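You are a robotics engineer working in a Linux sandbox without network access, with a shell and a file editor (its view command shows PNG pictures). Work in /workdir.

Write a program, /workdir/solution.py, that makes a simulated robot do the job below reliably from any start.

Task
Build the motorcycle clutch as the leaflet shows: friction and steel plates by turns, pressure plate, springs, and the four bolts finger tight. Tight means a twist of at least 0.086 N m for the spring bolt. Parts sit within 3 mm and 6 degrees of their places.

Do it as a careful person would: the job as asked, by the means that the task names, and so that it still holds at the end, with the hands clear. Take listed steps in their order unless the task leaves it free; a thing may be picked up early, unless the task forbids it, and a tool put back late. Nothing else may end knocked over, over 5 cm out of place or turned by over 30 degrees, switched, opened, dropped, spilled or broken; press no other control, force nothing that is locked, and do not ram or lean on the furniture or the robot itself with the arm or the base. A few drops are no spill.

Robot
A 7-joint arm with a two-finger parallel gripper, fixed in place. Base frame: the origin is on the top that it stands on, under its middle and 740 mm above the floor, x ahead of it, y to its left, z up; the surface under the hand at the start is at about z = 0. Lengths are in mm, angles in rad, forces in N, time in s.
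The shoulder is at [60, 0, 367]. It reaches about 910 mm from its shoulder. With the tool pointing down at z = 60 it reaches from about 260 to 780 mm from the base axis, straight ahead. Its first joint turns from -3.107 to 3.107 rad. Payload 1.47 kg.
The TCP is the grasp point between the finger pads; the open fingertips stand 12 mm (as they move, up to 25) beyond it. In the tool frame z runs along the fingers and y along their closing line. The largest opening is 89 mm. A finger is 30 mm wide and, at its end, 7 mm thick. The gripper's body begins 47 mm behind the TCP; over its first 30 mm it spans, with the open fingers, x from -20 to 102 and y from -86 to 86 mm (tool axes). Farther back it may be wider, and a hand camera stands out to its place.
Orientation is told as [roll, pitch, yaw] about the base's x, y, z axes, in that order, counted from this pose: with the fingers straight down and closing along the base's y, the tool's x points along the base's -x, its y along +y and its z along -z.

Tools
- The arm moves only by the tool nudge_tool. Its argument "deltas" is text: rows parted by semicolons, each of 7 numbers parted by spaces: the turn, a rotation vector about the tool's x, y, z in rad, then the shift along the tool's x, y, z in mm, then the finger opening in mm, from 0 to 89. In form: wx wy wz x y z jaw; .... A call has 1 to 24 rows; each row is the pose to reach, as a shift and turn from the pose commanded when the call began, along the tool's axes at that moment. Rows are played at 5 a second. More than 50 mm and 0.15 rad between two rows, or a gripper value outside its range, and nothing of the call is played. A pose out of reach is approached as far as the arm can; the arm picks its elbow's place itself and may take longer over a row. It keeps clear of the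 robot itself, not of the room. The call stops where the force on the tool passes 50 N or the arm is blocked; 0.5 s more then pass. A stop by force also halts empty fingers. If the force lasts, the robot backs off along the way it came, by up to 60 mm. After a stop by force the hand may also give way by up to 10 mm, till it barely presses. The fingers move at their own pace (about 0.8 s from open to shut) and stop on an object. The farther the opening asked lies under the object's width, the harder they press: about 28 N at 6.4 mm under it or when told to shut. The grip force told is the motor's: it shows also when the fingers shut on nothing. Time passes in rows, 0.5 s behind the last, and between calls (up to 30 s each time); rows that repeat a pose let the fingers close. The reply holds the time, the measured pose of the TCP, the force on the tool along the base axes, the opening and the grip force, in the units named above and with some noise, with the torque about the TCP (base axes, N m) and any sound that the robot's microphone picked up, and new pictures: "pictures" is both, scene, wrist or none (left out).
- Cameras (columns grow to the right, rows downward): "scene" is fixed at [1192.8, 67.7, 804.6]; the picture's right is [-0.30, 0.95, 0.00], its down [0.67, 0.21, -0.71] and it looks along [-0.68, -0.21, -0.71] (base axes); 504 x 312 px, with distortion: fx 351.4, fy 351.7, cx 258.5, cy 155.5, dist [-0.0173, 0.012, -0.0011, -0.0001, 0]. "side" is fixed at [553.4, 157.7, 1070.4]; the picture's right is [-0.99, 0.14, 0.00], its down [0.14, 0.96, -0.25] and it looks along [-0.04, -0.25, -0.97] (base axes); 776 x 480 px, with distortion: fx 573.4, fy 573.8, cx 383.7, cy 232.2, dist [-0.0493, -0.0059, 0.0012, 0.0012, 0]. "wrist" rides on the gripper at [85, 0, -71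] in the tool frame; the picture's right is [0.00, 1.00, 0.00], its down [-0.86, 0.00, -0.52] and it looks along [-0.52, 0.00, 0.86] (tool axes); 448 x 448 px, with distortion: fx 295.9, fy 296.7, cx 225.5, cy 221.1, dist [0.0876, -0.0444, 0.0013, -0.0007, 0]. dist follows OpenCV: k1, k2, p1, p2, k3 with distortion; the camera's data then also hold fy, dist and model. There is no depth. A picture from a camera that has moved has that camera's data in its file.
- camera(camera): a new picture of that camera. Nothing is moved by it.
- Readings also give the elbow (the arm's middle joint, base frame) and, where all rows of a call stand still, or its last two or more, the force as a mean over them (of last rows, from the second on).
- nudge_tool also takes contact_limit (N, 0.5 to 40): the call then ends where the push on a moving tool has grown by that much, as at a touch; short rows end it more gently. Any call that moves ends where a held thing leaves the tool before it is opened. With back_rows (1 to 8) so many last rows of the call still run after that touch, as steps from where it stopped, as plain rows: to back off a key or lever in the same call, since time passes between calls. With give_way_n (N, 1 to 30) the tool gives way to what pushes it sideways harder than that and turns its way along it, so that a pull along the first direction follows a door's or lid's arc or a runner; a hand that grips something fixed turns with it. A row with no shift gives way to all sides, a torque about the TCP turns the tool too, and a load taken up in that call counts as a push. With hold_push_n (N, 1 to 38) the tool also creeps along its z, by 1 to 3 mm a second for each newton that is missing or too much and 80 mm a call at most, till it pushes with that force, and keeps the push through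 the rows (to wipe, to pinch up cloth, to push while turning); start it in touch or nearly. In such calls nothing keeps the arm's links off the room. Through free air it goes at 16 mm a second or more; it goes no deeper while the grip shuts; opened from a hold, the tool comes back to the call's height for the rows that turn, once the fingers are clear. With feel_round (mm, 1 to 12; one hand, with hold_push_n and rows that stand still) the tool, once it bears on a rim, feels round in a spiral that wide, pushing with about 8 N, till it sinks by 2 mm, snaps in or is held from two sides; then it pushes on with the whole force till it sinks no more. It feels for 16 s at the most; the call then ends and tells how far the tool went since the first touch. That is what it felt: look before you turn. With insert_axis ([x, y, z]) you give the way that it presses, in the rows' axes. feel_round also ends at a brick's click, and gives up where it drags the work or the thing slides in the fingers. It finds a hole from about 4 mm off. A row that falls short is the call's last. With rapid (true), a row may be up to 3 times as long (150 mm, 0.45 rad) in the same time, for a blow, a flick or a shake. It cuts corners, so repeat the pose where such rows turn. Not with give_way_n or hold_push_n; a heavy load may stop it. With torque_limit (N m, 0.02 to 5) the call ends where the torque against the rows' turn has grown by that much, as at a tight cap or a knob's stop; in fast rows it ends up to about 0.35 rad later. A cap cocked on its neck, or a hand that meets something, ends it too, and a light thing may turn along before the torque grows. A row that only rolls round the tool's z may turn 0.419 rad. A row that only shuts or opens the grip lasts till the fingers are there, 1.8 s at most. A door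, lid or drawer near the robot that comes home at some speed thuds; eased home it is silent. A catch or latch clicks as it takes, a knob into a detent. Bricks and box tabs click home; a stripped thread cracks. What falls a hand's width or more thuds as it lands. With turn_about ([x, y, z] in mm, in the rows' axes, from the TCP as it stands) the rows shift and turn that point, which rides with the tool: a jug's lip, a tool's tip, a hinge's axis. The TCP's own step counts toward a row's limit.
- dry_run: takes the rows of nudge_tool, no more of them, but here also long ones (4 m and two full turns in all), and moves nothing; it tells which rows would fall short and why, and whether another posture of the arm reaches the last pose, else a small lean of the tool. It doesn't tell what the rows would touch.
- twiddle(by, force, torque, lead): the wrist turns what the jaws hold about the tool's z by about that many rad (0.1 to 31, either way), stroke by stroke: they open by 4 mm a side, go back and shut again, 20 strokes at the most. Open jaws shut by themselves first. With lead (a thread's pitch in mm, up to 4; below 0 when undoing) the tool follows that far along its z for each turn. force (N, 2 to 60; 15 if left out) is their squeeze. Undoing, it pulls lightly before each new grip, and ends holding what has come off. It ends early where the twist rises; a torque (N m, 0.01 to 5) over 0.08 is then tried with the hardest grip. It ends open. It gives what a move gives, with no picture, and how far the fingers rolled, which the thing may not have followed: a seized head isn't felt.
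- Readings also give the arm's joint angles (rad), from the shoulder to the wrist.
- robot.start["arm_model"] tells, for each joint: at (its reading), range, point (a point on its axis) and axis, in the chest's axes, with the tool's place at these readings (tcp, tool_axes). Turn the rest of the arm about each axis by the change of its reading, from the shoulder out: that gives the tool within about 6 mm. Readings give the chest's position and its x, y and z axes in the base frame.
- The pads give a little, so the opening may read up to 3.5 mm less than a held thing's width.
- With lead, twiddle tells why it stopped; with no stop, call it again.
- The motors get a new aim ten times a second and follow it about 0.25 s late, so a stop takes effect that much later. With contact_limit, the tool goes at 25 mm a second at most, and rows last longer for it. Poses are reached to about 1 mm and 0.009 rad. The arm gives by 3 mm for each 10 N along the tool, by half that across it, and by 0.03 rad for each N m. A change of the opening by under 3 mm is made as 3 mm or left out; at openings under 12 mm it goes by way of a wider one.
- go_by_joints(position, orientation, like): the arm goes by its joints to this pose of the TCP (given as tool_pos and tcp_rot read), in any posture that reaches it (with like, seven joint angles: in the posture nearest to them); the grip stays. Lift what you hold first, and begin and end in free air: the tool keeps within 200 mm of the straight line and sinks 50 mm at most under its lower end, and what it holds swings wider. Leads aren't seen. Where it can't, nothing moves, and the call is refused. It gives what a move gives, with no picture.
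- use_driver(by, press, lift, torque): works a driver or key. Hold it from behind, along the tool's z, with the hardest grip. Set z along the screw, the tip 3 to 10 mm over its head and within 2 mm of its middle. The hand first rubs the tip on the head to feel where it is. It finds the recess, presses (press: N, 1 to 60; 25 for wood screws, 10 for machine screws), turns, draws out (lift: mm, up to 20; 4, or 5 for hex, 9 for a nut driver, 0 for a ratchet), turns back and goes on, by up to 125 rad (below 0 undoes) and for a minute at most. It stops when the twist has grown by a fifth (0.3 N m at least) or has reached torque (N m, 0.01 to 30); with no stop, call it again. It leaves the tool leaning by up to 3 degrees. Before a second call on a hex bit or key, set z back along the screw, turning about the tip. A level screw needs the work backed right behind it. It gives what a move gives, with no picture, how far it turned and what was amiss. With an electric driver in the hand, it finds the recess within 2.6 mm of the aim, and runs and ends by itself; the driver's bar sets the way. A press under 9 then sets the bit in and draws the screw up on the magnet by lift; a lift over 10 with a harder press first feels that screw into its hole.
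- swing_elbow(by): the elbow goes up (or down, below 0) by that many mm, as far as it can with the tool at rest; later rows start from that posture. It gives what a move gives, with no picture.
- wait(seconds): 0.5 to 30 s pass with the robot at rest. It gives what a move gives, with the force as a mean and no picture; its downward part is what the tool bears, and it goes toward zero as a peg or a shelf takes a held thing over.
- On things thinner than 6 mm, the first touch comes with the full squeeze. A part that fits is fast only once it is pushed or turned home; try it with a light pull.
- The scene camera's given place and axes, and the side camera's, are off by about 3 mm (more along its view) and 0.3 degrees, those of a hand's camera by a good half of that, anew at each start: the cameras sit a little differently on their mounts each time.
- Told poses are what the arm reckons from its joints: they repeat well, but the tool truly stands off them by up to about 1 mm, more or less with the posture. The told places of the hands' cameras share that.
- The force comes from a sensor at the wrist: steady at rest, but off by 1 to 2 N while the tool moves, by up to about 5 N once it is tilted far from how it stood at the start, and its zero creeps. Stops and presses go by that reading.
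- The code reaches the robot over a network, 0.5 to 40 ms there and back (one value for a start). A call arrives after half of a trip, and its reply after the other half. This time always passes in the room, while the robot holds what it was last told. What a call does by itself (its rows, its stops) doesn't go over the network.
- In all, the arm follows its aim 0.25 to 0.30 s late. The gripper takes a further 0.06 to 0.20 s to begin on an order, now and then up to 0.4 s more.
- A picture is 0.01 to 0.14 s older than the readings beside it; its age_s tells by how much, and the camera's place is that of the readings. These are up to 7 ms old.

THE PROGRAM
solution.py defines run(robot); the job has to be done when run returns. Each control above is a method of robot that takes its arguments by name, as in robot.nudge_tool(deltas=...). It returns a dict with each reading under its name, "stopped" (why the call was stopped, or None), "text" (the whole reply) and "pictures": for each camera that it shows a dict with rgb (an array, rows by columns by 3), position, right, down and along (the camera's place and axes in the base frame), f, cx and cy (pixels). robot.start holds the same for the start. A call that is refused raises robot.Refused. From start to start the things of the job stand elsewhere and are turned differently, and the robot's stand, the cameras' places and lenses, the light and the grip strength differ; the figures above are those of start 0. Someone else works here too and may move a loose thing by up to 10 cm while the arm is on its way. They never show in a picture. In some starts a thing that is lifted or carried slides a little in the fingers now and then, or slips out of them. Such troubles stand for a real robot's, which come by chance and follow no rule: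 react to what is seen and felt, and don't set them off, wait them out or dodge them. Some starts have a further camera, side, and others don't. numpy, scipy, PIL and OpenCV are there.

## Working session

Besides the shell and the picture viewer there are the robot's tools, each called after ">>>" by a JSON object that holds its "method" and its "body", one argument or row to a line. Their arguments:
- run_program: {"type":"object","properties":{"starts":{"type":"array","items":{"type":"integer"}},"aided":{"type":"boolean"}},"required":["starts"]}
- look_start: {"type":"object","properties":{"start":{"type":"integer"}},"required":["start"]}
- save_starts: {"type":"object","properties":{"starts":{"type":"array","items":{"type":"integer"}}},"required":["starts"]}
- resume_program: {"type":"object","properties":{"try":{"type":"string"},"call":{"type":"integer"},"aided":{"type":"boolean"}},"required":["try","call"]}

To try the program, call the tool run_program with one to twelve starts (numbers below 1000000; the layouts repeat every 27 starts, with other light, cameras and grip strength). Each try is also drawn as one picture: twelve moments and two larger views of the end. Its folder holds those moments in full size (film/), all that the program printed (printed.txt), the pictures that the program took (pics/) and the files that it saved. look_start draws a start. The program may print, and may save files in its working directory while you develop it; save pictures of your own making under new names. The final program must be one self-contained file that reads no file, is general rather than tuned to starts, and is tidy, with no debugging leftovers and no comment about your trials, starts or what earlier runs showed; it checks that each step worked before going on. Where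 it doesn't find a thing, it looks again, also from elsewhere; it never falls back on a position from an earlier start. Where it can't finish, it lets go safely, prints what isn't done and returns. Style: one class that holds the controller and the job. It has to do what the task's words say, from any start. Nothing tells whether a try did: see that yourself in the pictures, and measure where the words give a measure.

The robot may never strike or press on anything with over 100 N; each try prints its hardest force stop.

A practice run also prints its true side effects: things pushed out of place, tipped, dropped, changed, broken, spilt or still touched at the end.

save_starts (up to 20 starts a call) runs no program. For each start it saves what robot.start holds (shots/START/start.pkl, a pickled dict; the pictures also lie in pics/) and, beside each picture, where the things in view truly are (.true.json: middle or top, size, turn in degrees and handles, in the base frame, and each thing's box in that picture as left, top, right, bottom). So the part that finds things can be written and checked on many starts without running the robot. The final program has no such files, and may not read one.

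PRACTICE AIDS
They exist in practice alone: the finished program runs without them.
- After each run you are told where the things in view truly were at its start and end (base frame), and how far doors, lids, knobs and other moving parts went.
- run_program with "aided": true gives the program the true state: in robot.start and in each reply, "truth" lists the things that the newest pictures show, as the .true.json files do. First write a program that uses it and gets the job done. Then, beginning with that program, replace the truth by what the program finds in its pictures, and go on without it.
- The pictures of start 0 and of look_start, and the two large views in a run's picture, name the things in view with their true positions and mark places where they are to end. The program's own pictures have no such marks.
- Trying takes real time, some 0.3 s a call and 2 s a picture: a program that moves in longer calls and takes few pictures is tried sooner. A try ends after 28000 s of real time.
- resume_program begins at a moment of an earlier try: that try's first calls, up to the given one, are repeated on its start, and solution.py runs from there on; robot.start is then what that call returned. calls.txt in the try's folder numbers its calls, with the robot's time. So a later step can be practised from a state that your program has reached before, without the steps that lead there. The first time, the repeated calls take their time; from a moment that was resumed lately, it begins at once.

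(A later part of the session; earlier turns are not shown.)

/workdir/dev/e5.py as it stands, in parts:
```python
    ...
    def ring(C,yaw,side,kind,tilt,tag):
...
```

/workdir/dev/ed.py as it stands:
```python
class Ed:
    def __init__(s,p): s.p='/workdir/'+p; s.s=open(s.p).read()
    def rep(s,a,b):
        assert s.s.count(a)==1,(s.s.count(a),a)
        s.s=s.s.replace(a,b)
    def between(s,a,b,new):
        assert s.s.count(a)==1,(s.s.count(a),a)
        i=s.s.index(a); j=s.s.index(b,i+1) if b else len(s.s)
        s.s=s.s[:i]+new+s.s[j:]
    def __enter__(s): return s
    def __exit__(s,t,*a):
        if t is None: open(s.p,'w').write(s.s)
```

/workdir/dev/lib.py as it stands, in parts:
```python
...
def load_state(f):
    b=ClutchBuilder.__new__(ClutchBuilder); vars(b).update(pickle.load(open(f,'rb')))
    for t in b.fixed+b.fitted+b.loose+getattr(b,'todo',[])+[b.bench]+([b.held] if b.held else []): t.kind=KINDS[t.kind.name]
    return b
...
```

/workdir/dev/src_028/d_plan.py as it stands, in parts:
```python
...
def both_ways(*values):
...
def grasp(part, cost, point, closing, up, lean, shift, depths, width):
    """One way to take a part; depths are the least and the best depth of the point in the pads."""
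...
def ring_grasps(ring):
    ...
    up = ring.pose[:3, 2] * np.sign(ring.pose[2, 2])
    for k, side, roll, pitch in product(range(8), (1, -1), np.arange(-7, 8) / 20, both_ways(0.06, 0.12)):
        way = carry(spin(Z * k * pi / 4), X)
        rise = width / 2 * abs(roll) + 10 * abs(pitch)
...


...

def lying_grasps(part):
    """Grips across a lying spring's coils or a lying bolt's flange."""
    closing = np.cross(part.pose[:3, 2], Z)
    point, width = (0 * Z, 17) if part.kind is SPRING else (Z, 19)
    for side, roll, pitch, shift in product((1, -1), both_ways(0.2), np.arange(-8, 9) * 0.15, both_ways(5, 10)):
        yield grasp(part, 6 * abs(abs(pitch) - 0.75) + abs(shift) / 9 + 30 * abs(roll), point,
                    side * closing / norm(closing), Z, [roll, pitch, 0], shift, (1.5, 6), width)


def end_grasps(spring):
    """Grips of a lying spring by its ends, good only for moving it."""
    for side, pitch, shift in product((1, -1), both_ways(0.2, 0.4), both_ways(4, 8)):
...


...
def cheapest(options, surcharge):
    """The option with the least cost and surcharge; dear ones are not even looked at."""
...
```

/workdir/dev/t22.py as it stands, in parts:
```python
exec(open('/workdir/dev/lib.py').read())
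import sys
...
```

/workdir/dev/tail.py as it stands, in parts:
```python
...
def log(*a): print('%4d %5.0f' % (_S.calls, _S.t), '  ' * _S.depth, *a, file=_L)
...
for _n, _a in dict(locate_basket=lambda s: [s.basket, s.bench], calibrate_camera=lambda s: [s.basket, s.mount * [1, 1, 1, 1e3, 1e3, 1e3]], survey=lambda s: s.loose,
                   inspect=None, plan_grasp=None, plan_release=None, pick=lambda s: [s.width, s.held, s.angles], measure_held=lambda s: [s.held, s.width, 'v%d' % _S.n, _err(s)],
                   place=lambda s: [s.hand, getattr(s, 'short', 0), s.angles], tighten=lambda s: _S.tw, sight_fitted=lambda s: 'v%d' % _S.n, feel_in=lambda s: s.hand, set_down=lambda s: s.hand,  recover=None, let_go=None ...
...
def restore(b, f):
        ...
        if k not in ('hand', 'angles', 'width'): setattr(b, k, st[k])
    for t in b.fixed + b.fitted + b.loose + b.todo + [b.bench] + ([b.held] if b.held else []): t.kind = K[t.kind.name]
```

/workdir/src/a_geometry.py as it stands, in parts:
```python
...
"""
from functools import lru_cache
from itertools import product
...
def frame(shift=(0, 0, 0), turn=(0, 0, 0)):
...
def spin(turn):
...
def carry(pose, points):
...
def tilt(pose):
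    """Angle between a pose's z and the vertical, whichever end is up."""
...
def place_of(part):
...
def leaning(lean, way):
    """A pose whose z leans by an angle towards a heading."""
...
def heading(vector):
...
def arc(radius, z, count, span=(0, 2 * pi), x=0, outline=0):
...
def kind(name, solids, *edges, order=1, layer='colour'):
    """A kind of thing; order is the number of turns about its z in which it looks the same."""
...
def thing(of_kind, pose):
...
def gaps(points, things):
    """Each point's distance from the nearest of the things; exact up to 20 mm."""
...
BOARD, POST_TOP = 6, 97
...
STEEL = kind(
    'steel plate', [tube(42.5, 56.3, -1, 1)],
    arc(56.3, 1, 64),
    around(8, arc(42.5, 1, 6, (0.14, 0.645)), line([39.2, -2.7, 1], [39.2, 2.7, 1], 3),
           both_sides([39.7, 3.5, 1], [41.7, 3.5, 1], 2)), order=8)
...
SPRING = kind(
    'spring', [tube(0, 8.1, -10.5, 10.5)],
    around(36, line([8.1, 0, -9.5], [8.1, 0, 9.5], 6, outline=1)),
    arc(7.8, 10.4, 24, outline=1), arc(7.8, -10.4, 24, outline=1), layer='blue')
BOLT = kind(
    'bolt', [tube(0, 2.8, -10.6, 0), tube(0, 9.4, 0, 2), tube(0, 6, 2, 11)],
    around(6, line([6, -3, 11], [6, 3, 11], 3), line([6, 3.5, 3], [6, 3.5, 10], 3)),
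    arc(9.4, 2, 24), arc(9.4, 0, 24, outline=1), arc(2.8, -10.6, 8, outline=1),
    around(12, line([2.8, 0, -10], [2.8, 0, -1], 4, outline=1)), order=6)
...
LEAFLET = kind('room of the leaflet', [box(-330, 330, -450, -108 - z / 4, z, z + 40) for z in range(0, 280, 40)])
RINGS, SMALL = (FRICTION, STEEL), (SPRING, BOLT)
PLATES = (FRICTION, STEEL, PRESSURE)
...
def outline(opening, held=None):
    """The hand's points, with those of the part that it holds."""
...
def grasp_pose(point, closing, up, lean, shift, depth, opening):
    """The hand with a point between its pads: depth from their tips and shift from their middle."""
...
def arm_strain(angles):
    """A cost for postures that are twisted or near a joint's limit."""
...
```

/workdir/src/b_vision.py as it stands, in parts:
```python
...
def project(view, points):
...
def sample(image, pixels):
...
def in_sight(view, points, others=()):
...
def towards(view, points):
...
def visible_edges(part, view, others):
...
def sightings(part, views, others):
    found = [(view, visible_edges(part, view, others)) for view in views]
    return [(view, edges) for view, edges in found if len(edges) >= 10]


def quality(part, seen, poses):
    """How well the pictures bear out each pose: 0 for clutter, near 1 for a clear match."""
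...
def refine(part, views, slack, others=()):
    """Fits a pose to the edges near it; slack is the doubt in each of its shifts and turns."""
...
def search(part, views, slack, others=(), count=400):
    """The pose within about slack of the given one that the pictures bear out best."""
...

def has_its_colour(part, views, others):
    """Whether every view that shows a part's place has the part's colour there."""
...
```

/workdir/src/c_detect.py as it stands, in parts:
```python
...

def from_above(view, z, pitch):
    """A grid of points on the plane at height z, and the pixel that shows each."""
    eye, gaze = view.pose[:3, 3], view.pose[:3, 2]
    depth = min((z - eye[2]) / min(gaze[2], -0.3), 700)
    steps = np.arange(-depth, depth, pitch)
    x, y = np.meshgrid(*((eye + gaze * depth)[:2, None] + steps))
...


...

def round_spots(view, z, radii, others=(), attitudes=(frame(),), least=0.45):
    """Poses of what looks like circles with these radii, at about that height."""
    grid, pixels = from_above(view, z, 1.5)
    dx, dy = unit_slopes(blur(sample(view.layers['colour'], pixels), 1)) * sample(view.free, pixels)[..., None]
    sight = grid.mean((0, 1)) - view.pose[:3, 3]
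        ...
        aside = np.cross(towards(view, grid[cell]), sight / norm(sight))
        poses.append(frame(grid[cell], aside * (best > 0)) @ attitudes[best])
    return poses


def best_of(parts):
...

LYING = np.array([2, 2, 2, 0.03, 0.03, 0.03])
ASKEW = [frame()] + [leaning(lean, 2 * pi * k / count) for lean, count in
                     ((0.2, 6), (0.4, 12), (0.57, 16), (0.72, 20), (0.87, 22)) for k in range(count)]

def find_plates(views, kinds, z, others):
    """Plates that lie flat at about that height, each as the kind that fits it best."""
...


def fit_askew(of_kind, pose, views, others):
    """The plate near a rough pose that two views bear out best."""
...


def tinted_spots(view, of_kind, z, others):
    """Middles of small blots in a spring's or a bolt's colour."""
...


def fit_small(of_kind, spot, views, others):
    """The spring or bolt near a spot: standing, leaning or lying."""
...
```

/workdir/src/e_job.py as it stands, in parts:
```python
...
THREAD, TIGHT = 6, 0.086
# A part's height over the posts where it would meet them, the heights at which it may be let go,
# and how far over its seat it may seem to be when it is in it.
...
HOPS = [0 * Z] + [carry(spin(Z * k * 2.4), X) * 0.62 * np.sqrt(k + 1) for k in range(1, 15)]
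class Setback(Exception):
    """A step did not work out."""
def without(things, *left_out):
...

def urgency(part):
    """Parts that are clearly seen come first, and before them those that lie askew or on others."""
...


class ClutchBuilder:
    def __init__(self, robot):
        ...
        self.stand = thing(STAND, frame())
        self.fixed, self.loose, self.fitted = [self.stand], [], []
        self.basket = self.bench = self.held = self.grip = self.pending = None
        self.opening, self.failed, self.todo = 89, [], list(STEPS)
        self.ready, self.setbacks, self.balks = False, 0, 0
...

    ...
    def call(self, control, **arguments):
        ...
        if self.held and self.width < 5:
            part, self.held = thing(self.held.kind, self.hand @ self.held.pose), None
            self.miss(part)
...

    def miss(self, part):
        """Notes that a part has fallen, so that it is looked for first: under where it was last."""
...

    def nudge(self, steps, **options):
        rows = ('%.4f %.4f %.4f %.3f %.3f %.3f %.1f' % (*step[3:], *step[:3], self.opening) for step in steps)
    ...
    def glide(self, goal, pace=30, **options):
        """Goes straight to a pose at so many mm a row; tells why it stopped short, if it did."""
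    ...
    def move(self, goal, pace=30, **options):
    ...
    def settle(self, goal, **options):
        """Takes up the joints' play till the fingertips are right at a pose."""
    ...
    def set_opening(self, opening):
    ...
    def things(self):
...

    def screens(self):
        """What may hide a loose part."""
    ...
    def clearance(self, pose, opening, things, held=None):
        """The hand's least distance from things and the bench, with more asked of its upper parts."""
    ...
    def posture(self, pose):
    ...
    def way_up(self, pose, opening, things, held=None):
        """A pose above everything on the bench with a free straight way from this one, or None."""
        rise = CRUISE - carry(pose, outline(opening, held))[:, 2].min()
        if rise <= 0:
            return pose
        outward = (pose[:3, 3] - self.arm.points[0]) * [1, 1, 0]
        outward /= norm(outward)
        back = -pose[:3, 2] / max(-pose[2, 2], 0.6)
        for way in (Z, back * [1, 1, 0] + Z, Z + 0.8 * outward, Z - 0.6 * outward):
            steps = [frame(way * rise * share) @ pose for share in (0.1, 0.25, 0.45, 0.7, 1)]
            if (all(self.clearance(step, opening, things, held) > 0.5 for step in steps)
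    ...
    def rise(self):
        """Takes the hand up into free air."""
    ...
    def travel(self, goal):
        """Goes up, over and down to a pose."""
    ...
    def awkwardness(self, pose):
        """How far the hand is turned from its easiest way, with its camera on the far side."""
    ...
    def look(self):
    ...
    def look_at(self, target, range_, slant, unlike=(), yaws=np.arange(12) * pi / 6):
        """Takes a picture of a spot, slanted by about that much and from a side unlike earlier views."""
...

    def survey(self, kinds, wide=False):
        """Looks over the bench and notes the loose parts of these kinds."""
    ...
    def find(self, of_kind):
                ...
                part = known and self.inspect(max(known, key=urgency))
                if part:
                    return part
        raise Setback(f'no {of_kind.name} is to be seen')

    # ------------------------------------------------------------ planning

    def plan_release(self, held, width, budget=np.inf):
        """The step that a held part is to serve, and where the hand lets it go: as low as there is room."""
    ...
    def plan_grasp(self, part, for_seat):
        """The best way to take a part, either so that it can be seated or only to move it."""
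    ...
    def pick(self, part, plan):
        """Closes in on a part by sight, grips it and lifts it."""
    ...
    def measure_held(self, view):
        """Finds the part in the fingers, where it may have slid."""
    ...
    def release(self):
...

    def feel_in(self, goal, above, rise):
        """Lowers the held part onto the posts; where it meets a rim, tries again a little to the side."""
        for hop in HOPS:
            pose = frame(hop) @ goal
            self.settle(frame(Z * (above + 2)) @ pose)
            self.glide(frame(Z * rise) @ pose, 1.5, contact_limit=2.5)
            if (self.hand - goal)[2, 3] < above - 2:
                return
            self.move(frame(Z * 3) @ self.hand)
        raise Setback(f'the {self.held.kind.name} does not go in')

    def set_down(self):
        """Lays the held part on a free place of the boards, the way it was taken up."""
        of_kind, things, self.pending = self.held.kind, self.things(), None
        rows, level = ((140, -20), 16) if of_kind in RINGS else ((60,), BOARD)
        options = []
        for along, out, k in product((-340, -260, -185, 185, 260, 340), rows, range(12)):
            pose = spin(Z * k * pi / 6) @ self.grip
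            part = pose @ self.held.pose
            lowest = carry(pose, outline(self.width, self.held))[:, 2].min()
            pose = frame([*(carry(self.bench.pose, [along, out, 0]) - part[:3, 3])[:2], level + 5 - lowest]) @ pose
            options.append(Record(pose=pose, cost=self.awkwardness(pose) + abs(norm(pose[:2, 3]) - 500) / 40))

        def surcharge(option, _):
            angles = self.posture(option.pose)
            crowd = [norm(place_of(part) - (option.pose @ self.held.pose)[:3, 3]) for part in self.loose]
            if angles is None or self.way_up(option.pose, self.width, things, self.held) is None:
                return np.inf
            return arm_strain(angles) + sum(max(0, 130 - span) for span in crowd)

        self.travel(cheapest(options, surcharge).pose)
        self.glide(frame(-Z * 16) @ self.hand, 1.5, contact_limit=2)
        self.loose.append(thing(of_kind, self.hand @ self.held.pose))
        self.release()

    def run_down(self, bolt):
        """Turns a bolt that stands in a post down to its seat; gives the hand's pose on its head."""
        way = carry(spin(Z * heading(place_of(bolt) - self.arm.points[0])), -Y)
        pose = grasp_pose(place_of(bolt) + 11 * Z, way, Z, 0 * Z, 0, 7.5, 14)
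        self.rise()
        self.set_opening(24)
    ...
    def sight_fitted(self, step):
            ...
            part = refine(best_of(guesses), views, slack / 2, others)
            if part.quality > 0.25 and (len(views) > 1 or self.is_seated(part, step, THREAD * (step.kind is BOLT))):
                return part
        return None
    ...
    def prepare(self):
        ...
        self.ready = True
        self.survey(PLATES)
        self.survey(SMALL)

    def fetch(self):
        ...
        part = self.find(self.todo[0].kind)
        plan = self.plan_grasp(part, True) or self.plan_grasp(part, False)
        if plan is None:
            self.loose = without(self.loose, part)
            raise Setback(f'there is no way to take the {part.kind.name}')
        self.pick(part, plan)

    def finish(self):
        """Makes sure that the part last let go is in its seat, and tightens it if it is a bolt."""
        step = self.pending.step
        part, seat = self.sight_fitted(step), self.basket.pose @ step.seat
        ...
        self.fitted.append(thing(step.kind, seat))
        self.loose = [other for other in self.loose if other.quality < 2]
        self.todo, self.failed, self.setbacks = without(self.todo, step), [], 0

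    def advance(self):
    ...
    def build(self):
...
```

View /workdir/v/m.png

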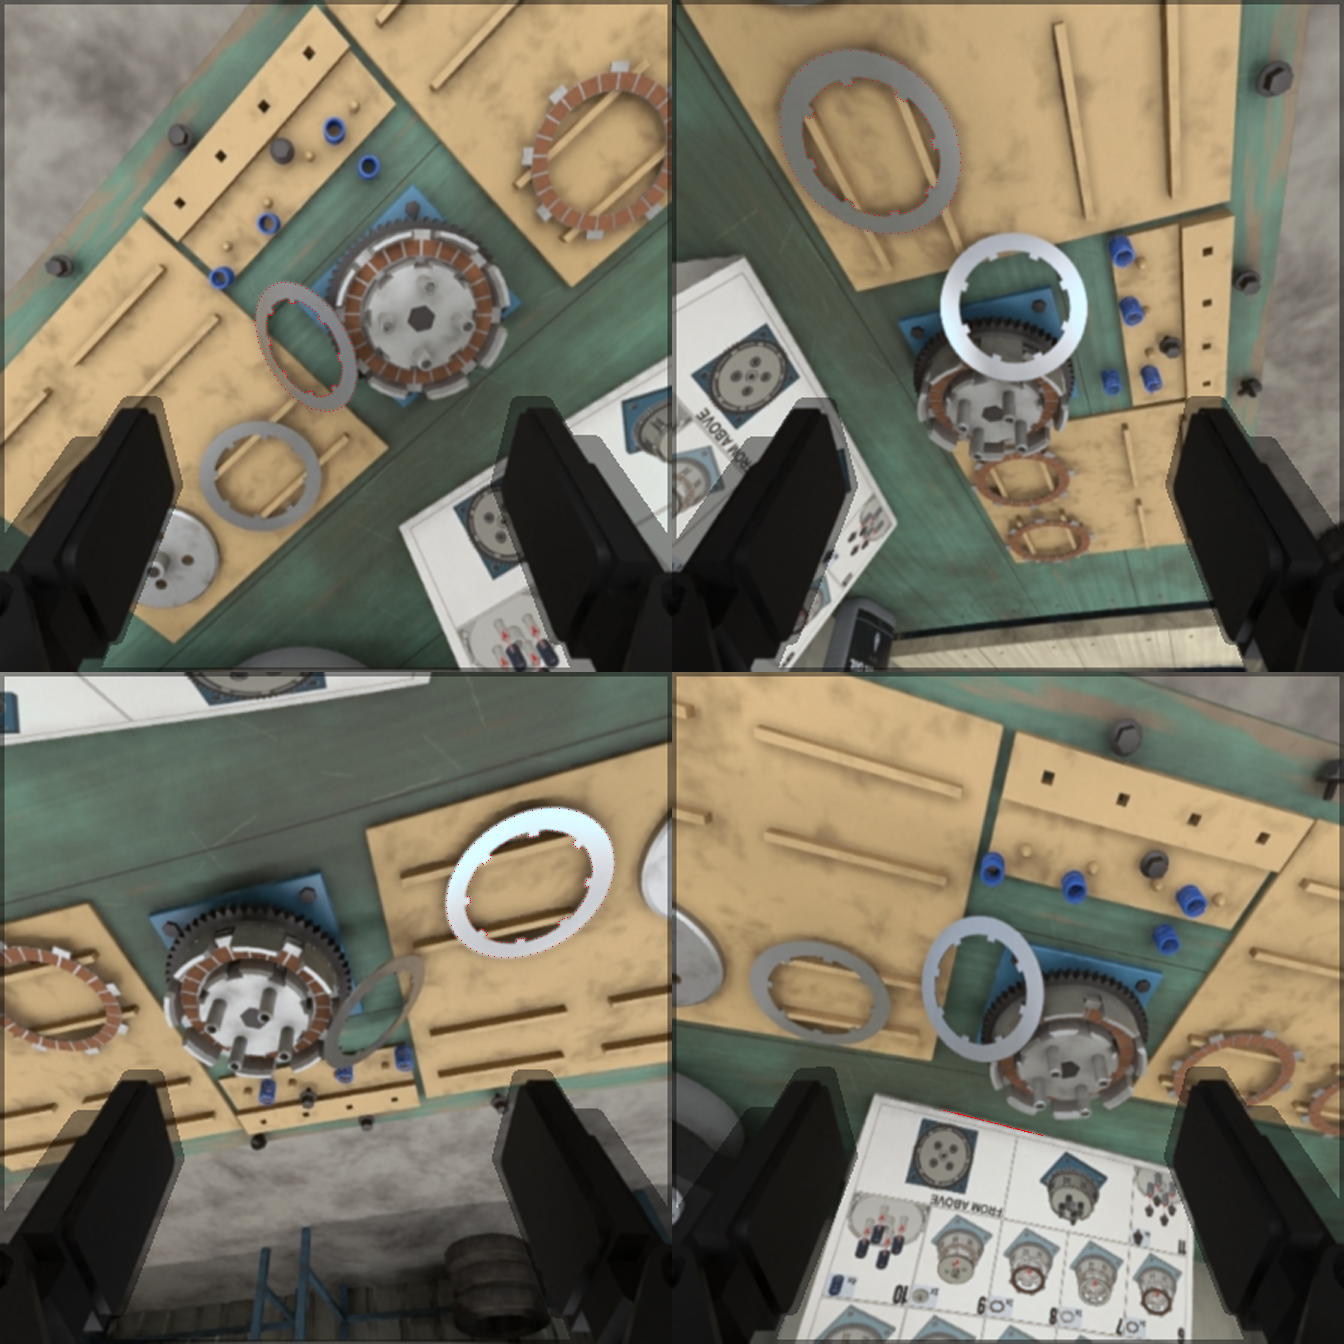

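```bash
cd /workdir; cat > /tmp/e.py <<'EOF'
exec(open('/workdir/dev/ed.py').read())
with Ed('src/b_vision.py') as e:
    e.rep('''    found = [(view, visible_edges(part, view, others)) for view in views]
''','''    """The views that show a part, each with the edges in sight; a plate seen edge on does not count."""
    found = [(view, visible_edges(part, view, others)) for view in views
             if part.kind not in PLATES or abs(towards(view, place_of(part)) @ part.pose[:3, 2]) > 0.33]
''')
    e.between('def has_its_colour','','''def is_borne_out(part, views, others):
    """Whether every view that shows a part's place has the part's edges and its colour there."""
    face = arc(50, 0, 48) if part.kind in PLATES else 0.8 * part.kind.edges
    points, verdicts = carry(part.pose, face[:, :3]), []
    for view, edges in sightings(part, views, others):
        seen = in_sight(view, points, others)
        if seen.mean() > 0.15:
            share = sample(view.tints[part.kind.name], project(view, points))[seen].mean()
            verdicts.append(share > 0.35 and quality(part, [(view, edges)], part.pose) > 0.14)
    return any(verdicts) and all(verdicts)
''')
with Ed('src/c_detect.py') as e:
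    e.rep('''def from_above(view, z, pitch):
    """A grid of points on the plane at height z, and the pixel that shows each."""''','''def from_above(view, z, pitch, spread=1.0):
    """A grid of points on the plane at height z, and the pixel that shows each."""''')
    e.rep("steps = np.arange(-depth, depth, pitch)","steps = np.arange(-depth * spread, depth * spread, pitch)")
    e.rep('''def round_spots(view, z, radii, others=(), attitudes=(frame(),), least=0.45):
    """Poses of what looks like circles with these radii, at about that height."""
    grid, pixels = from_above(view, z, 1.5)
''','''def round_spots(view, z, radii, others=(), askew=False):
    """Poses of what looks like circles with these radii, at about that height."""
    attitudes, spread, least = (ATTITUDES, 0.55, 0.35) if askew else (ATTITUDES[:1], 1, 0.45)
    attitudes = [pose for pose in attitudes if pose[:3, 2] @ view.pose[:3, 2] < -0.4]
    grid, pixels = from_above(view, z, 1.5, spread)
''')
    e.rep("aside * (best > 0)","aside * askew")
    e.rep('''def from_above(''','''ATTITUDES = [leaning(lean, 2 * pi * k / count) for lean, count in
             ((0, 1), (0.2, 6), (0.4, 12), (0.57, 16), (0.72, 20), (0.87, 22), (1.02, 24)) for k in range(count)]
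LYING = np.array([2, 2, 2, 0.03, 0.03, 0.03])


def from_above(''')
    e.between('LYING = np.array([2, 2, 2, 0.03, 0.03, 0.03])\nASKEW','def find_plates','')
    e.between('def fit_askew','def tinted_spots','''def find_askew(views, of_kind, z, others):
    """Plates of a kind that may lean on something, with their middles at about that height."""
    slack, found = np.array([5, 5, 5, 0.15, 0.15, pi / of_kind.order]), []
    for view in views:
        for pose in round_spots(view, z, (44, 56), others, askew=True):
            sight = towards(view, pose[:3, 3])
            part = best_of(search(thing(of_kind, frame(sight * step) @ pose), views, slack, others, 200)
                           for step in range(-24, 25, 8))
            part = search(part, views, slack * [0.6, 0.6, 0.6, 0.5, 0.5, 1], others)
            found.append(refine(part, views, LYING, others))
    return found


''')
    e.s=e.s.rstrip('\n')+'''


def find_small(views, kinds, spot, reach, others):
    """Springs or bolts within reach of a spot and at about its height."""
    found = []
    for of_kind, view in product(kinds, views):
        for blot in tinted_spots(view, of_kind, spot[2], others):
            clear = [part for part in found if part.quality > 0.35]
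            if norm(blot - spot) < reach and gaps(blot[None], clear)[0] > 3:
                found.append(fit_small(of_kind, blot, views, others))
    return found
'''
with Ed('src/d_plan.py') as e:
    e.between('def lying_grasps','def end_grasps','''def lying_grasps(part):
    """Grips across a lying spring's coils, or across the flange of a bolt that lies or is upside down."""
    across = np.cross(part.pose[:3, 2], Z)
    closings = [across, -across] if norm(across) > 0.3 else [carry(spin(Z * k * pi / 4), X) for k in range(8)]
    point, width = (0 * Z, 17) if part.kind is SPRING else (Z, 19)
    for closing, roll, pitch, shift in product(closings, both_ways(0.2), np.arange(-8, 9) * 0.15, both_ways(5, 10)):
        yield grasp(part, 6 * abs(abs(pitch) - 0.75) + abs(shift) / 9 + 30 * abs(roll), point,
                    closing / norm(closing), Z, [roll, pitch, 0], shift, (1.5, 6), width)


''')
with Ed('src/e_job.py') as e:
    e.between("# A part's height","HOPS =",'''# For each part: its height over the posts where it would meet them, how much lower it is surely on
# them, the heights at which it may be let go, and how far over its seat it may seem when it is in it.
HEIGHTS = {'friction plate': Record(entry=1.5, release=(74, 92), doubt=3.5),
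           'steel plate': Record(entry=1, release=(74, 92), doubt=3.5),
           'pressure plate': Record(entry=4, caught=2, release=(88, 98.6), doubt=3),
           'spring': Record(entry=10.5, caught=5, release=(89, 103), doubt=6),
           'bolt': Record(entry=10.6, caught=2, release=(103.5, 104), doubt=2.5)}
''')
    e.rep('''def urgency(part):''','''def same_place(part, other):
    """Whether two sightings cannot both be of different parts."""
    alike = (part.kind in SMALL) == (other.kind in SMALL)
    return alike and norm((part.pose - other.pose)[:2, 3]) < (12 if part.kind in SMALL else 25)


def urgency(part):''')
    e.rep("Whether two sightings cannot both be of different parts.","Whether two sightings are too near each other to be of two parts.")
    e.rep('''        self.fixed, self.loose, self.fitted = [self.stand], [], []
        self.basket = self.bench = self.held = self.grip = self.pending = None
''','''        self.fixed, self.loose, self.fitted, self.phantoms = [self.stand], [], [], []
        self.basket = self.bench = self.held = self.grip = self.pending = self.trail = None
''')
    e.between("            part, self.held = thing(self.held.kind, self.hand @ self.held.pose), None","    def nudge(",'''            name, self.trail, self.held = self.held.kind.name, (self.hand @ self.held.pose)[:3, 3], None
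            if not self.over_basket(self.trail):
                self.pending = None
            raise Setback(f'the {name} slipped out of the fingers')
        return reply

''')
    e.rep('''    def screens(self):''','''    def over_basket(self, spot, margin=0):
        return norm((spot - place_of(self.basket))[:2]) < 64 + margin

    def screens(self):''')
    e.rep('''        for way in (Z, back * [1, 1, 0] + Z, Z + 0.8 * outward, Z - 0.6 * outward):
''','''        ways = [Z, back * [1, 1, 0] + Z, Z + 0.8 * outward, Z - 0.6 * outward]
        if held and held.kind in SMALL and carry(inv(self.bench.pose), pose[:3, 3])[1] > 190:
            ways.insert(0, Z - 0.8 * self.bench.pose[:3, 1])
        for way in ways:
''')
    e.rep('''        """A pose above everything on the bench with a free straight way from this one, or None."""
''','''        """A pose above everything on the bench with a free straight way from this one, or None.

        What could roll off the bench is lifted away from its edge.
        """
''')
    e.between("    def survey(","    # ------------------------------------------------------------ planning",'''    def survey(self):
        """Takes a first look at the plates on the boards and the small parts about their rack."""
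        for spot in carry(self.bench.pose, [(-260, 60, 18), (260, 60, 18)]):
            views = [self.look_at(spot, 400, 0)]
            self.take_stock(find_plates(views, PLATES, spot[2], self.screens()), views, 0.27)
        for spot in carry(self.bench.pose, [(-110, 180, 14), (110, 180, 14)]):
            views = [self.look_at(spot, 300, 0)]
            self.take_stock(find_small(views, SMALL, spot, 260, self.screens()), views, 0.17)

    def take_stock(self, parts, views, least):
        """Adds those of some sighted parts that are really there to the loose ones; gives them."""
        fresh = []
        for part in sorted(parts, key=lambda part: -part.quality):
            rivals = fresh + [other for other in self.loose
                              if other.kind is not part.kind and other.quality > part.quality]
            if (part.quality > least and not any(same_place(part, other) for other in rivals)
                    and self.can_rest(part, views) and is_borne_out(part, views, self.screens())):
                fresh.append(part)
        self.loose = [known for known in self.loose if not any(same_place(known, part) for part in fresh)] + fresh
        return fresh

    def can_rest(self, part, views):
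        """Whether a part can be where it seems: on something, and not sunk into it."""
        along, out, _ = carry(inv(self.bench.pose), place_of(part))
        solid, points = [self.bench, *self.screens()], carry(part.pose, part.kind.edges[:, :3])
        rests = solid + [other for other in self.things() if other.kind is not LEAFLET and not same_place(part, other)]
        if abs(along) > 560 or not -260 < out < 290 or gaps(points, rests).min() > (4 if len(views) > 1 else 9):
            return False
        if part.kind in SMALL:
            return gaps(place_of(part)[None], solid)[0] > 3.5
        return np.mean(gaps(points, solid) < -3.5) < 0.1

    def lacks(self, of_kind):
        return sum(part.kind is of_kind for part in self.loose) < sum(step.kind is of_kind for step in self.todo)

    def search_for(self, of_kind):
        """Looks for a part that is unaccounted for: where it was last, and then ever farther from there."""
        spots = list(carry(self.bench.pose, [0 * Z, *product((-330, -120, 120, 330), (-60, 60, 190), [0])]))
        if self.trail is not None:
            spots = sorted(spots + [self.trail] * 2, key=lambda spot: norm((spot - self.trail)[:2]))
        others, views = self.screens(), []
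        for spot in spots:
            heights = [85, 14] if self.over_basket(spot) else [14, 85][:1 + self.over_basket(spot, 90)]
            spot, views = np.r_[spot[:2], heights[0]], views[-1:]
            for _ in range(2):
                views = views[-1:] + [self.look_at(spot, 270 if of_kind in SMALL else 350, 0.35, views)]
            if of_kind in SMALL:
                finders = [partial(find_small, views, [of_kind], np.r_[spot[:2], z], 190, others) for z in heights]
            else:
                finders = [partial(find_plates, views, PLATES, 14, others)]
                finders += [partial(find_askew, views, of_kind, max(z, 35), others) for z in heights]
            for finder in finders:
                parts = [part for part in finder() if part.kind is of_kind
                         and not any(same_place(part, other) for other in self.phantoms)]
                self.take_stock(parts, views, 0.22 if of_kind in SMALL else 0.33)
                if not self.lacks(of_kind):
                    return

    def inspect(self, part):
        """Looks closely at a known part, and at small ones round it; None if it is not there."""
        spot, small, others = place_of(part), part.kind in SMALL, self.screens()
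        views = [self.look_at(spot, 190 if small else 260, 0.45 if small else 0.2)]
        if small or tilt(part.pose) > 0.06 or spot[2] > 25:
            views.append(self.look_at(spot, 190 if small else 260, 0.45, views))
        if small:
            parts = find_small(views, SMALL, spot, 60, others)
            parts.append(refine(search(part, views, [3, 3, 3, 0.1, 0.1, 0.1], others), views, LYING, others))
        else:
            parts = [refine(search(part, views, [8, 8, 6, 0.1, 0.1, 0.15], others), views, LYING, others)]
        self.loose, self.trail = without(self.loose, part), spot
        found = [other for other in self.take_stock(parts, views, 0.25 if small else 0.35)
                 if other.kind is part.kind and norm(place_of(other) - spot) < 25]
        if not found:
            self.phantoms.append(part)
        return best_of(found)

    def find(self, of_kind):
        """The next loose part of a kind, freshly seen."""
        for _ in range(6):
            if self.lacks(of_kind):
                self.search_for(of_kind)
            known = [part for part in self.loose if part.kind is of_kind]
            if not known:
                break
            part = self.inspect(max(known, key=urgency))
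            if part:
                return part
        self.phantoms = []
        raise Setback(f'no {of_kind.name} is to be seen')

''')
    e.between("    def feel_in(","    def run_down(",'''    def feel_in(self, goal, above, rise):
        """Lowers the held part onto the posts; where it meets a rim, tries again a little to the side."""
        clear = above + 2
        for hop in HOPS:
            pose = frame(hop) @ goal
            self.settle(frame(Z * clear) @ pose)
            stopped = self.glide(frame(Z * rise) @ pose, 1.5, contact_limit=2.5)
            height = (self.hand - goal)[2, 3]
            if not stopped or height < above - HEIGHTS[self.held.kind.name].caught:
                return
            clear = max(above + 2, height + 3)
            self.move(frame(Z * (clear - height + 0.5)) @ self.hand)
        raise Setback(f'the {self.held.kind.name} does not go in')

    def set_down(self):
        """Lays the held part on a free place of the boards as it lay before; a bolt, never on its head."""
        of_kind, things, self.pending = self.held.kind, self.things(), None
        rows, level = ((140, -20), 16) if of_kind in RINGS else ((60,), BOARD)
        options = []
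        for along, out, k, pitch in product((-340, -260, -185, 185, 260, 340), rows, range(12), both_ways(0.7, 1.3)):
            pose = spin(Z * k * pi / 6) @ self.grip @ spin(Y * pitch)
            part = pose @ self.held.pose
            lowest = carry(pose, outline(self.width, self.held))[:, 2].min()
            pose = frame([*(carry(self.bench.pose, [along, out, 0]) - part[:3, 3])[:2], level + 5 - lowest]) @ pose
            cost = self.awkwardness(pose) + abs(norm(pose[:2, 3]) - 500) / 40 + 30 * abs(pitch)
            if pose[2, 2] < -0.5:
                options.append(Record(pose=pose, cost=cost + 100 * (of_kind is BOLT and part[2, 2] < -0.6)))

        def surcharge(option, _):
            angles = self.posture(option.pose)
            crowd = [norm(place_of(part) - (option.pose @ self.held.pose)[:3, 3]) for part in self.loose]
            if angles is None or self.way_up(option.pose, self.width, things, self.held) is None:
                return np.inf
            return arm_strain(angles) + sum(max(0, 130 - span) for span in crowd) / 4

        option = cheapest(options, surcharge)
        if option is None:
            raise Setback(f'there is no place for the {of_kind.name}')
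        self.travel(option.pose)
        self.glide(frame(-Z * 16) @ self.hand, 1.5, contact_limit=2)
        self.loose.append(thing(of_kind, self.hand @ self.held.pose))
        self.release()

    def coax(self, ring):
        """Turns a ring that hangs on the hub or the basket's rim with a fingertip, so that it drops in."""
        askew = (heading((inv(self.basket.pose) @ ring.pose)[:3, 0]) + pi / 8) % (pi / 4) - pi / 8
        mend = frame([*place_of(self.basket)[:2], 0], -Z * askew) @ frame(-place_of(ring) * [1, 1, 0])
        options = []
        for k, side in product(range(8), (1, -1)):
            way = ring.pose[:3, :3] @ carry(spin(Z * k * pi / 4), X)
            point, closing = place_of(ring) + way * (44 if ring.kind is STEEL else 50), way * [side, side, 0]
            pose = grasp_pose(point, closing / norm(closing), Z, 0 * Z, 0, -8, 0)
            options.append(Record(pose=pose, cost=self.awkwardness(pose) - point[2]))

        def surcharge(option, _):
            room = min(self.clearance(pose, 0, self.fixed) for pose in (option.pose, mend @ option.pose))
            return np.inf if room < 1 or self.posture(option.pose) is None else 0

        option = cheapest(options, surcharge)
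        if option is None:
            raise Setback(f'there is no way to reach the {ring.kind.name}')
        self.rise()
        self.set_opening(0)
        self.travel(option.pose)
        self.loose, self.pending = without(self.loose, ring), Record(step=self.todo[0], tight=False)
        if self.glide(frame(-Z * 14) @ option.pose, 1, contact_limit=3):
            self.glide(frame(-Z * 0.5) @ mend @ self.hand, 1.5, contact_limit=12)
        self.move(frame(Z * 40) @ self.hand, 10)

''')
    e.rep("            if part.quality > 0.25 and (len(views) > 1 or self.is_seated(part, step, THREAD * (step.kind is BOLT))):\n                return part",
"""            sure = len(views) > 1 or self.is_seated(part, step, THREAD * (step.kind is BOLT))
            if sure and part.quality > 0.25 and is_borne_out(part, views, others):
                return part""")
    e.rep('''        self.survey(PLATES)
        self.survey(SMALL)
''','''        self.survey()
''')
    e.rep('''        plan = self.plan_grasp(part, True) or self.plan_grasp(part, False)
        if plan is None:
            self.loose = without(self.loose, part)
            raise Setback(f'there is no way to take the {part.kind.name}')
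        self.pick(part, plan)
''','''        plan = self.plan_grasp(part, True) or self.plan_grasp(part, False)
        if plan:
            self.pick(part, plan)
        elif part.kind in RINGS and self.over_basket(place_of(part), -45):
            self.coax(part)
        else:
            self.loose = without(self.loose, part)
            raise Setback(f'there is no way to take the {part.kind.name}')
''')
    e.rep('''            if part:
                self.loose.append(part)
            else:
                self.miss(thing(step.kind, seat))
''','''            self.loose, self.trail = self.loose + [part] * bool(part), seat[:3, 3]
''')
    e.rep('''        self.loose = [other for other in self.loose if other.quality < 2]
        self.todo, self.failed, self.setbacks = without(self.todo, step), [], 0
''','''        self.todo, self.failed, self.phantoms, self.setbacks = without(self.todo, step), [], [], 0
''')
with Ed('src/a_geometry.py') as e:
    e.rep("import lru_cache","import lru_cache, partial")
with Ed('dev/tail.py') as e:
    e.rep("inspect=None,","inspect=None, search_for=lambda s: [t for t in s.loose if t.kind is s.todo[0].kind], coax=lambda s: s.hand,")
    e.rep("    for t in b.fixed + b.fitted + b.loose + b.todo +","    for t in b.fixed + b.fitted + b.loose + b.todo + b.phantoms +")
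with Ed('dev/lib.py') as e:
    e.rep("b.loose+getattr(b,'todo',[])","b.loose+getattr(b,'phantoms',[])+getattr(b,'todo',[])")
EOF
python3 /tmp/e.py
cat > dev/hook_stress.py <<'EOF'
# practice drops: after a pick, carry the part to a chosen place and let it fall; then the program has to recover
import glob
cfg=open('/workdir/dev/resume.txt').read().split()
restore(b,glob.glob('/workdir/runs/%s*/state%s.pkl'%tuple(cfg[:2]))[0])
b.loose=[p for p in b.loose if p.quality<2]
drops=[eval(x) for x in cfg[3:]]; last=len(b.todo)-int(cfg[2])
_place=ClutchBuilder.place
def _drop(self):
    if not drops: return _place(self)
    self.measure_held(self.look()); plan=self.plan_release(self.held,self.width)
    if not plan: return _place(self)
    u,v,z,yaw,*lean=drops.pop(0); self.pending=Record(step=plan.step,tight=False)
    c=(self.basket.pose@plan.seat)[:3,3]; goal=frame(np.r_[carry(self.bench.pose,[u,v,0])[:2],z])@spin(Z*np.radians(yaw))@frame(-c)@plan.pose
    if lean: p=(goal@self.held.pose)[:3,3]; goal=frame(p)@spin(goal[:3,1]*np.radians(lean[0]))@frame(-p)@goal
    self.travel(goal); log('DROP',u,v,z,yaw); self.setbacks=0
    self.opening=self.width+8; held=self.held; self.held=None; self.nudge([np.zeros(6)]*5); self.held=held; self.opening=0
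    self.nudge([np.zeros(6)]*5)
    raise Setback('still held?')
ClutchBuilder.place=_drop
_adv=ClutchBuilder.advance
def _adv2(self):
    if len(self.todo)<=last: self.todo=[]; return
    if not self.held and _S.truth:
        k=self.todo[0].kind.name; log('TRUTH',[(t['centre'],t['tilt']) for t in _S.truth if k in t['name']])
    return _adv(self)
ClutchBuilder.advance=_adv2
b.build()
EOF
cp dev/hook_stress.py dev/hook.py; echo "028_start47 144 2 (0,0,104,20) (30,10,125,10) (-10,-65,125,0) (0,0,104,20) (70,0,125,0) (12,5,125,0)" > dev/resume.txt; dev/mk
```

```text
(no output)
```

>>> {"method": "resume_program", "body": {
  "try": "028_start47",
  "call": 144,
  "aided": true
}}

```text
start 47: the program ran to its end; ended at 621 s after 147 calls; force stops 0; side effects: none; picture: runs/030_start47/film.png
truly, at the start (base frame, mm): friction plate middle [708.0, -133.0, 18.0], turned 135.0 degrees; steel plate middle [438.0, 137.0, 17.0], turned 137.0 degrees; friction plate middle [595.0, -246.0, 18.0], turned 135.0 degrees; steel plate middle [316.0, 33.0, 17.0], turned 129.0 degrees; friction plate middle [818.0, -243.0, 18.0], turned 135.0 degrees; steel plate middle [342.0, 232.0, 17.0], turned 135.0 degrees; friction plate middle [705.0, -356.0, 18.0], turned 135.0 degrees; pressure plate middle [228.0, 133.0, 18.0], turned 134.0 degrees; clutch spring middle [615.0, -37.0, 17.0], turned 128.0 degrees; clutch spring middle [589.0, -64.0, 11.0], turned 160.0 degrees; clutch spring middle [546.0, 17.0, 17.0], turned 131.0 degrees; clutch spring middle [502.0, 57.0, 17.0], turned 144.0 degrees; spring bolt middle [713.0, -6.0, 9.0], turned -49.0 degrees; spring bolt middle [600.0, 4.0, 17.0], turned -113.0 degrees; spring bolt middle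 [610.0, 83.0, 11.0], turned 71.0 degrees; spring bolt middle [510.0, 190.0, 11.0], turned -26.0 degrees
truly, at the end (base frame, mm): friction plate middle [478.0, -101.0, 51.0], turned 45.0 degrees; steel plate middle [479.0, -101.0, 53.0], turned 45.0 degrees; friction plate middle [595.0, -246.0, 18.0], turned 135.0 degrees; steel plate middle [316.0, 33.0, 17.0], turned 129.0 degrees; friction plate middle [479.0, -101.0, 55.0], turned 45.0 degrees; steel plate middle [478.0, -102.0, 58.0], turned 46.0 degrees; friction plate middle [418.0, -148.0, 46.0], turned 0.0 degrees; pressure plate middle [228.0, 133.0, 18.0], turned 134.0 degrees; clutch spring middle [615.0, -37.0, 17.0], turned 128.0 degrees; clutch spring middle [589.0, -64.0, 11.0], turned 160.0 degrees; clutch spring middle [546.0, 17.0, 17.0], turned 131.0 degrees; clutch spring middle [502.0, 57.0, 17.0], turned 144.0 degrees; spring bolt middle [713.0, -6.0, 9.0], turned -49.0 degrees; spring bolt middle [600.0, 4.0, 17.0], turned -113.0 degrees; spring bolt middle [610.0, 83.0, 11.0], turned 71.0 degrees; spring bolt middle [510.0, 190.0, 11.0], turned -26.0 degrees
Setback: the friction plate slipped out of the fingers.
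Setback: the friction plate is not in its seat.
Setback: the friction plate slipped out of the fingers.
Setback: the friction plate is not in its seat.
Setback: the friction plate slipped out of the fingers.
Setback: there is no way to take the friction plate.
Setback: there is no way to take the friction plate.
Setback: there is no way to take the friction plate.
Setback: there is no way to take the friction plate.
Setback: there is no way to take the friction plate.
Setback: there is no way to take the friction plate.
Setback: there is no way to take the friction plate.
Not fitted: friction plate, steel plate, friction plate, pressure plate,
fitted 4 real 402
```

```bash
cd /workdir; dev/lg 030 200 | grep -v measure_held | head -70
```

```text
   6   223  sight_fitted ste<478.6 -101.7 58.6|y-224 t0.6>q0.45 v2 
   6   223  TRUTH [([478.0, -101.0, 51.0], 0), ([595.0, -246.0, 18.0], 0), ([479.0, -101.0, 55.0], 0), ([705.0, -356.0, 18.0], 0)]
   6   223  ===== friction plate 4
   8   227  inspect fri<704.9 -356.2 18.9|y-0 t0.3>q0.64  
   8   227  plan_grasp {cost=1.27 least=0.50 depth=4.00 width=21 opening=27 pose=<668.0 -319.1 39.8|y-135 t0.3> touch=False total=2.85}  
  21   243  pick  [21.10 fri<-0.2 52.2 21.0|y-135 t0.3>q0.00 [-0.5  1.1 -0.   1.1  0.   0.9 -1.3]] 
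  22   244  plan_release {cost=0.97 step=step seat=<0.0 0.0 60.2|y-225 t0.0> pose=<515.7 -64.9 81.3|y-225 t0.3> rise=19.80 total=3.39}  
  25   249  DROP 0 0 104 20
  27   252  PRINT Setback: the friction plate slipped out of the fingers.
  27   252  TRUTH [([595.0, -246.0, 18.0], 0), ([479.0, -101.0, 55.0], 0), ([480.0, -100.0, 74.0], 0)]
  34   264  sight_fitted fri<480.2 -100.5 74.7|y-236 t0.3>q0.51 v8 
  34   264  PRINT Setback: the friction plate is not in its seat.
  34   264  TRUTH [([478.0, -101.0, 51.0], 0), ([595.0, -246.0, 18.0], 0), ([479.0, -101.0, 55.0], 0), ([480.0, -100.0, 74.0], 0)]
  34   264  ===== friction plate 4
  38   270  inspect fri<480.1 -100.1 74.2|y-238 t0.4>q0.45  
  38   270  plan_grasp {cost=6.69 least=2.60 depth=6.10 width=21 opening=27 pose=<450.6 -52.7 93.1|y-148 t11.1> touch=False total=14.05}  (6s)
  48   290  pick  [21.60 fri<-0.7 51.2 30.1|y89 t11.0>q0.00 [-0.1  0.2 -0.1  2.6 -0.5  0.3 -0.2]] 
  49   291  plan_release {cost=0.99 step=step seat=<0.0 0.0 60.2|y-90 t0.0> pose=<518.5 -63.0 80.4|y-226 t10.8> rise=21.30 total=4.97}  
  52   295  DROP 30 10 125 10
  54   298  PRINT Setback: the friction plate slipped out of the fingers.
  54   298  TRUTH [([478.0, -101.0, 51.0], 0), ([595.0, -246.0, 18.0], 0), ([479.0, -101.0, 55.0], 0), ([609.0, -157.0, 19.0], 3)]
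  63   317  sight_fitted  v16 
  63   317  PRINT Setback: the friction plate is not in its seat.
  63   317  TRUTH [([478.0, -101.0, 51.0], 0), ([595.0, -246.0, 18.0], 0), ([479.0, -101.0, 55.0], 0), ([609.0, -157.0, 19.0], 3)]
  63   317  ===== friction plate 4
  67   323  search_for  [fri<609.6 -157.2 19.5|y14 t2.1>q0.57 fri<595.5 -246.6 17.5|y-0 t0.6>q0.48] (4s)
  69   329  inspect fri<609.1 -157.1 20.3|y14 t2.5>q0.67  
  69   329  plan_grasp {cost=0.35 least=0.50 depth=4.00 width=21 opening=27 pose=<636.2 -111.5 39.3|y-211 t2.5> touch=False total=1.94}  
  82   346  pick  [21.10 fri<0.2 52.2 20.3|y-225 t0.7>q0.00 [-0.2  0.8 -0.   1.7 -0.1  0.6  0.4]] 
  83   346  plan_release {cost=0.97 step=step seat=<0.0 0.0 60.2|y-135 t0.0> pose=<515.7 -64.6 80.8|y-225 t0.6> rise=19.80 total=3.88}  
  86   350  DROP -10 -65 125 0
  88   354  PRINT Setback: the friction plate slipped out of the fingers.
  88   354  TRUTH [([595.0, -246.0, 18.0], 0), ([479.0, -101.0, 55.0], 0), ([418.0, -148.0, 46.0], 46)]
  88   354  ===== friction plate 4
  95   368  search_for  [fri<595.0 -246.7 18.1|y-0 t0.3>q0.46 fri<417.6 -148.3 46.8|y-170 t46.0>q0.52] (15s)
  99   396  inspect fri<417.5 -148.3 47.3|y-170 t46.0>q0.63  
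  99   396  plan_grasp   (3s)
  99   396  plan_grasp   (3s)
  99   396  PRINT Setback: there is no way to take the friction plate.
  99   396  TRUTH [([478.0, -101.0, 51.0], 0), ([595.0, -246.0, 18.0], 0), ([479.0, -101.0, 55.0], 0), ([418.0, -148.0, 46.0], 46)]
  99   396  ===== friction plate 4
 103   408  search_for  [fri<417.1 -147.6 47.8|y-171 t46.1>q0.50 fri<595.0 -246.2 24.1|y-0 t7.5>q0.38] (14s)
 107   432  inspect fri<417.5 -148.4 47.0|y-170 t45.9>q0.60  
 107   432  plan_grasp   (3s)
 107   432  plan_grasp   (3s)
 107   432  PRINT Setback: there is no way to take the friction plate.
 107   432  TRUTH [([478.0, -101.0, 51.0], 0), ([595.0, -246.0, 18.0], 0), ([479.0, -101.0, 55.0], 0), ([418.0, -148.0, 46.0], 46)]
 107   432  ===== friction plate 4
 111   444  search_for  [fri<417.2 -147.3 48.3|y-171 t46.1>q0.50 fri<594.9 -246.3 23.2|y0 t6.4>q0.40] (15s)
 115   469  inspect fri<417.5 -148.4 47.3|y-170 t45.9>q0.60  
 115   469  plan_grasp   (3s)
 115   469  plan_grasp   (3s)
 115   469  PRINT Setback: there is no way to take the friction plate.
 115   469  TRUTH [([478.0, -101.0, 51.0], 0), ([595.0, -246.0, 18.0], 0), ([479.0, -101.0, 55.0], 0), ([418.0, -148.0, 46.0], 46)]
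 115   469  ===== friction plate 4
 119   482  search_for  [fri<417.4 -147.7 47.7|y-171 t45.9>q0.50 fri<594.7 -245.8 26.1|y0 t9.6>q0.35] (15s)
 123   506  inspect fri<417.5 -148.4 47.1|y-171 t46.0>q0.60  
 123   506  plan_grasp   (3s)
 123   506  plan_grasp   (3s)
 123   506  PRINT Setback: there is no way to take the friction plate.
 123   506  TRUTH [([478.0, -101.0, 51.0], 0), ([595.0, -246.0, 18.0], 0), ([479.0, -101.0, 55.0], 0), ([418.0, -148.0, 46.0], 46)]
 123   506  ===== friction plate 4
 127   519  search_for  [fri<417.1 -147.5 48.4|y-171 t46.1>q0.50 fri<594.7 -246.0 23.9|y-0 t6.8>q0.39] (16s)
 131   545  inspect fri<417.5 -148.5 47.0|y-171 t45.9>q0.60  
 131   545  plan_grasp   (3s)
 131   545  plan_grasp   (3s)
 131   545  PRINT Setback: there is no way to take the friction plate.
 131   545  TRUTH [([478.0, -101.0, 51.0], 0), ([595.0, -246.0, 18.0], 0), ([479.0, -101.0, 55.0], 0), ([418.0, -148.0, 46.0], 46)]
 131   545  ===== friction plate 4
 135   558  search_for  [fri<417.4 -147.8 47.8|y-171 t46.0>q0.49 fri<595.1 -246.1 21.5|y0 t4.2>q0.43] (16s)
```

```bash
cd /workdir; cat > /tmp/e.py <<'EOF'
exec(open('/workdir/dev/ed.py').read())
with Ed('src/d_plan.py') as e:
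    e.rep('''    for k, side, roll, pitch in product(range(8), (1, -1), np.arange(-7, 8) / 20, both_ways(0.06, 0.12)):
''','''    leans = list(product(np.arange(-7, 8) / 20, both_ways(0.06, 0.12)))
    if tilt(ring.pose) > 0.15:
        leans += product(both_ways(0.2, 0.4), both_ways(0.3, 0.5, 0.7, 0.9))
    for k, side, (roll, pitch) in product(range(8), (1, -1), leans):
''')
with Ed('src/e_job.py') as e:
    e.between("            rivals = fresh +","        self.loose = [known",'''            if (part.quality > least and not any(same_place(part, other) for other in fresh)
                    and self.can_rest(part, views) and is_borne_out(part, views, self.screens())):
                fresh.append(part)
''')
    e.rep("for other in self.phantoms)]","for other in self.loose + self.phantoms)]")
    e.rep('''        """Lays the held part on a free place of the boards as it lay before; a bolt, never on its head."""
''','''        """Lays the held part on a free place of the boards: a plate flat, a bolt never on its head."""
''')
    e.rep('''        options = []
        for along, out, k, pitch in''','''        axis, options = (self.grip @ self.held.pose)[:3, 2], []
        grip = spin(np.cross(axis * np.sign(axis[2]), Z) * (of_kind in PLATES)) @ self.grip
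        for along, out, k, pitch in''')
    e.rep("pose = spin(Z * k * pi / 6) @ self.grip @ spin(Y * pitch)","pose = spin(Z * k * pi / 6) @ grip @ spin(Y * pitch)")
EOF
python3 /tmp/e.py;  echo "030_start47 88 2 (0,0,104,20) (70,0,125,0) (12,5,125,0) (0,70,125,0) (-25,0,125,0)  (-75,30,125,0)" > dev/resume.txt; dev/mk; tail -2 runs/030_start47/calls.txt | cut -c1-200
```

```text
290 619.8 s go_by_joints
291 620.6 s nudge_tool
```

>>> {"method": "resume_program", "body": {
  "try": "030_start47",
  "call": 232,
  "aided": true
}}

```text
start 47: the program ran to its end; ended at 661 s after 59 calls; force stops 0; side effects: none; picture: runs/031_start47/film.png
truly, at the start (base frame, mm): friction plate middle [708.0, -133.0, 18.0], turned 135.0 degrees; steel plate middle [438.0, 137.0, 17.0], turned 137.0 degrees; friction plate middle [595.0, -246.0, 18.0], turned 135.0 degrees; steel plate middle [316.0, 33.0, 17.0], turned 129.0 degrees; friction plate middle [818.0, -243.0, 18.0], turned 135.0 degrees; steel plate middle [342.0, 232.0, 17.0], turned 135.0 degrees; friction plate middle [705.0, -356.0, 18.0], turned 135.0 degrees; pressure plate middle [228.0, 133.0, 18.0], turned 134.0 degrees; clutch spring middle [615.0, -37.0, 17.0], turned 128.0 degrees; clutch spring middle [589.0, -64.0, 11.0], turned 160.0 degrees; clutch spring middle [546.0, 17.0, 17.0], turned 131.0 degrees; clutch spring middle [502.0, 57.0, 17.0], turned 144.0 degrees; spring bolt middle [713.0, -6.0, 9.0], turned -49.0 degrees; spring bolt middle [600.0, 4.0, 17.0], turned -113.0 degrees; spring bolt middle [610.0, 83.0, 11.0], turned 71.0 degrees; spring bolt middle [510.0, 190.0, 11.0], turned -26.0 degrees
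truly, at the end (base frame, mm): friction plate middle [478.0, -101.0, 51.0], turned 45.0 degrees; steel plate middle [479.0, -101.0, 53.0], turned 45.0 degrees; friction plate middle [595.0, -246.0, 18.0], turned 135.0 degrees; steel plate middle [316.0, 33.0, 17.0], turned 129.0 degrees; friction plate middle [479.0, -101.0, 55.0], turned 45.0 degrees; steel plate middle [478.0, -102.0, 58.0], turned 46.0 degrees; friction plate middle [418.0, -148.0, 46.0], turned 0.0 degrees; pressure plate middle [228.0, 133.0, 18.0], turned 134.0 degrees; clutch spring middle [615.0, -37.0, 17.0], turned 128.0 degrees; clutch spring middle [589.0, -64.0, 11.0], turned 160.0 degrees; clutch spring middle [546.0, 17.0, 17.0], turned 131.0 degrees; clutch spring middle [502.0, 57.0, 17.0], turned 144.0 degrees; spring bolt middle [713.0, -6.0, 9.0], turned -49.0 degrees; spring bolt middle [600.0, 4.0, 17.0], turned -113.0 degrees; spring bolt middle [610.0, 83.0, 11.0], turned 71.0 degrees; spring bolt middle [510.0, 190.0, 11.0], turned -26.0 degrees
Setback: there is no way to take the friction plate.
Setback: there is no way to take the friction plate.
Setback: there is no way to take the friction plate.
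Setback: there is no way to take the friction plate.
Setback: there is no way to take the friction plate.
Setback: there is no way to take the friction plate.
Setback: there is no way to take the friction plate.
Not fitted: friction plate, steel plate, friction plate, pressure plate,
fitted 4 real 434
```

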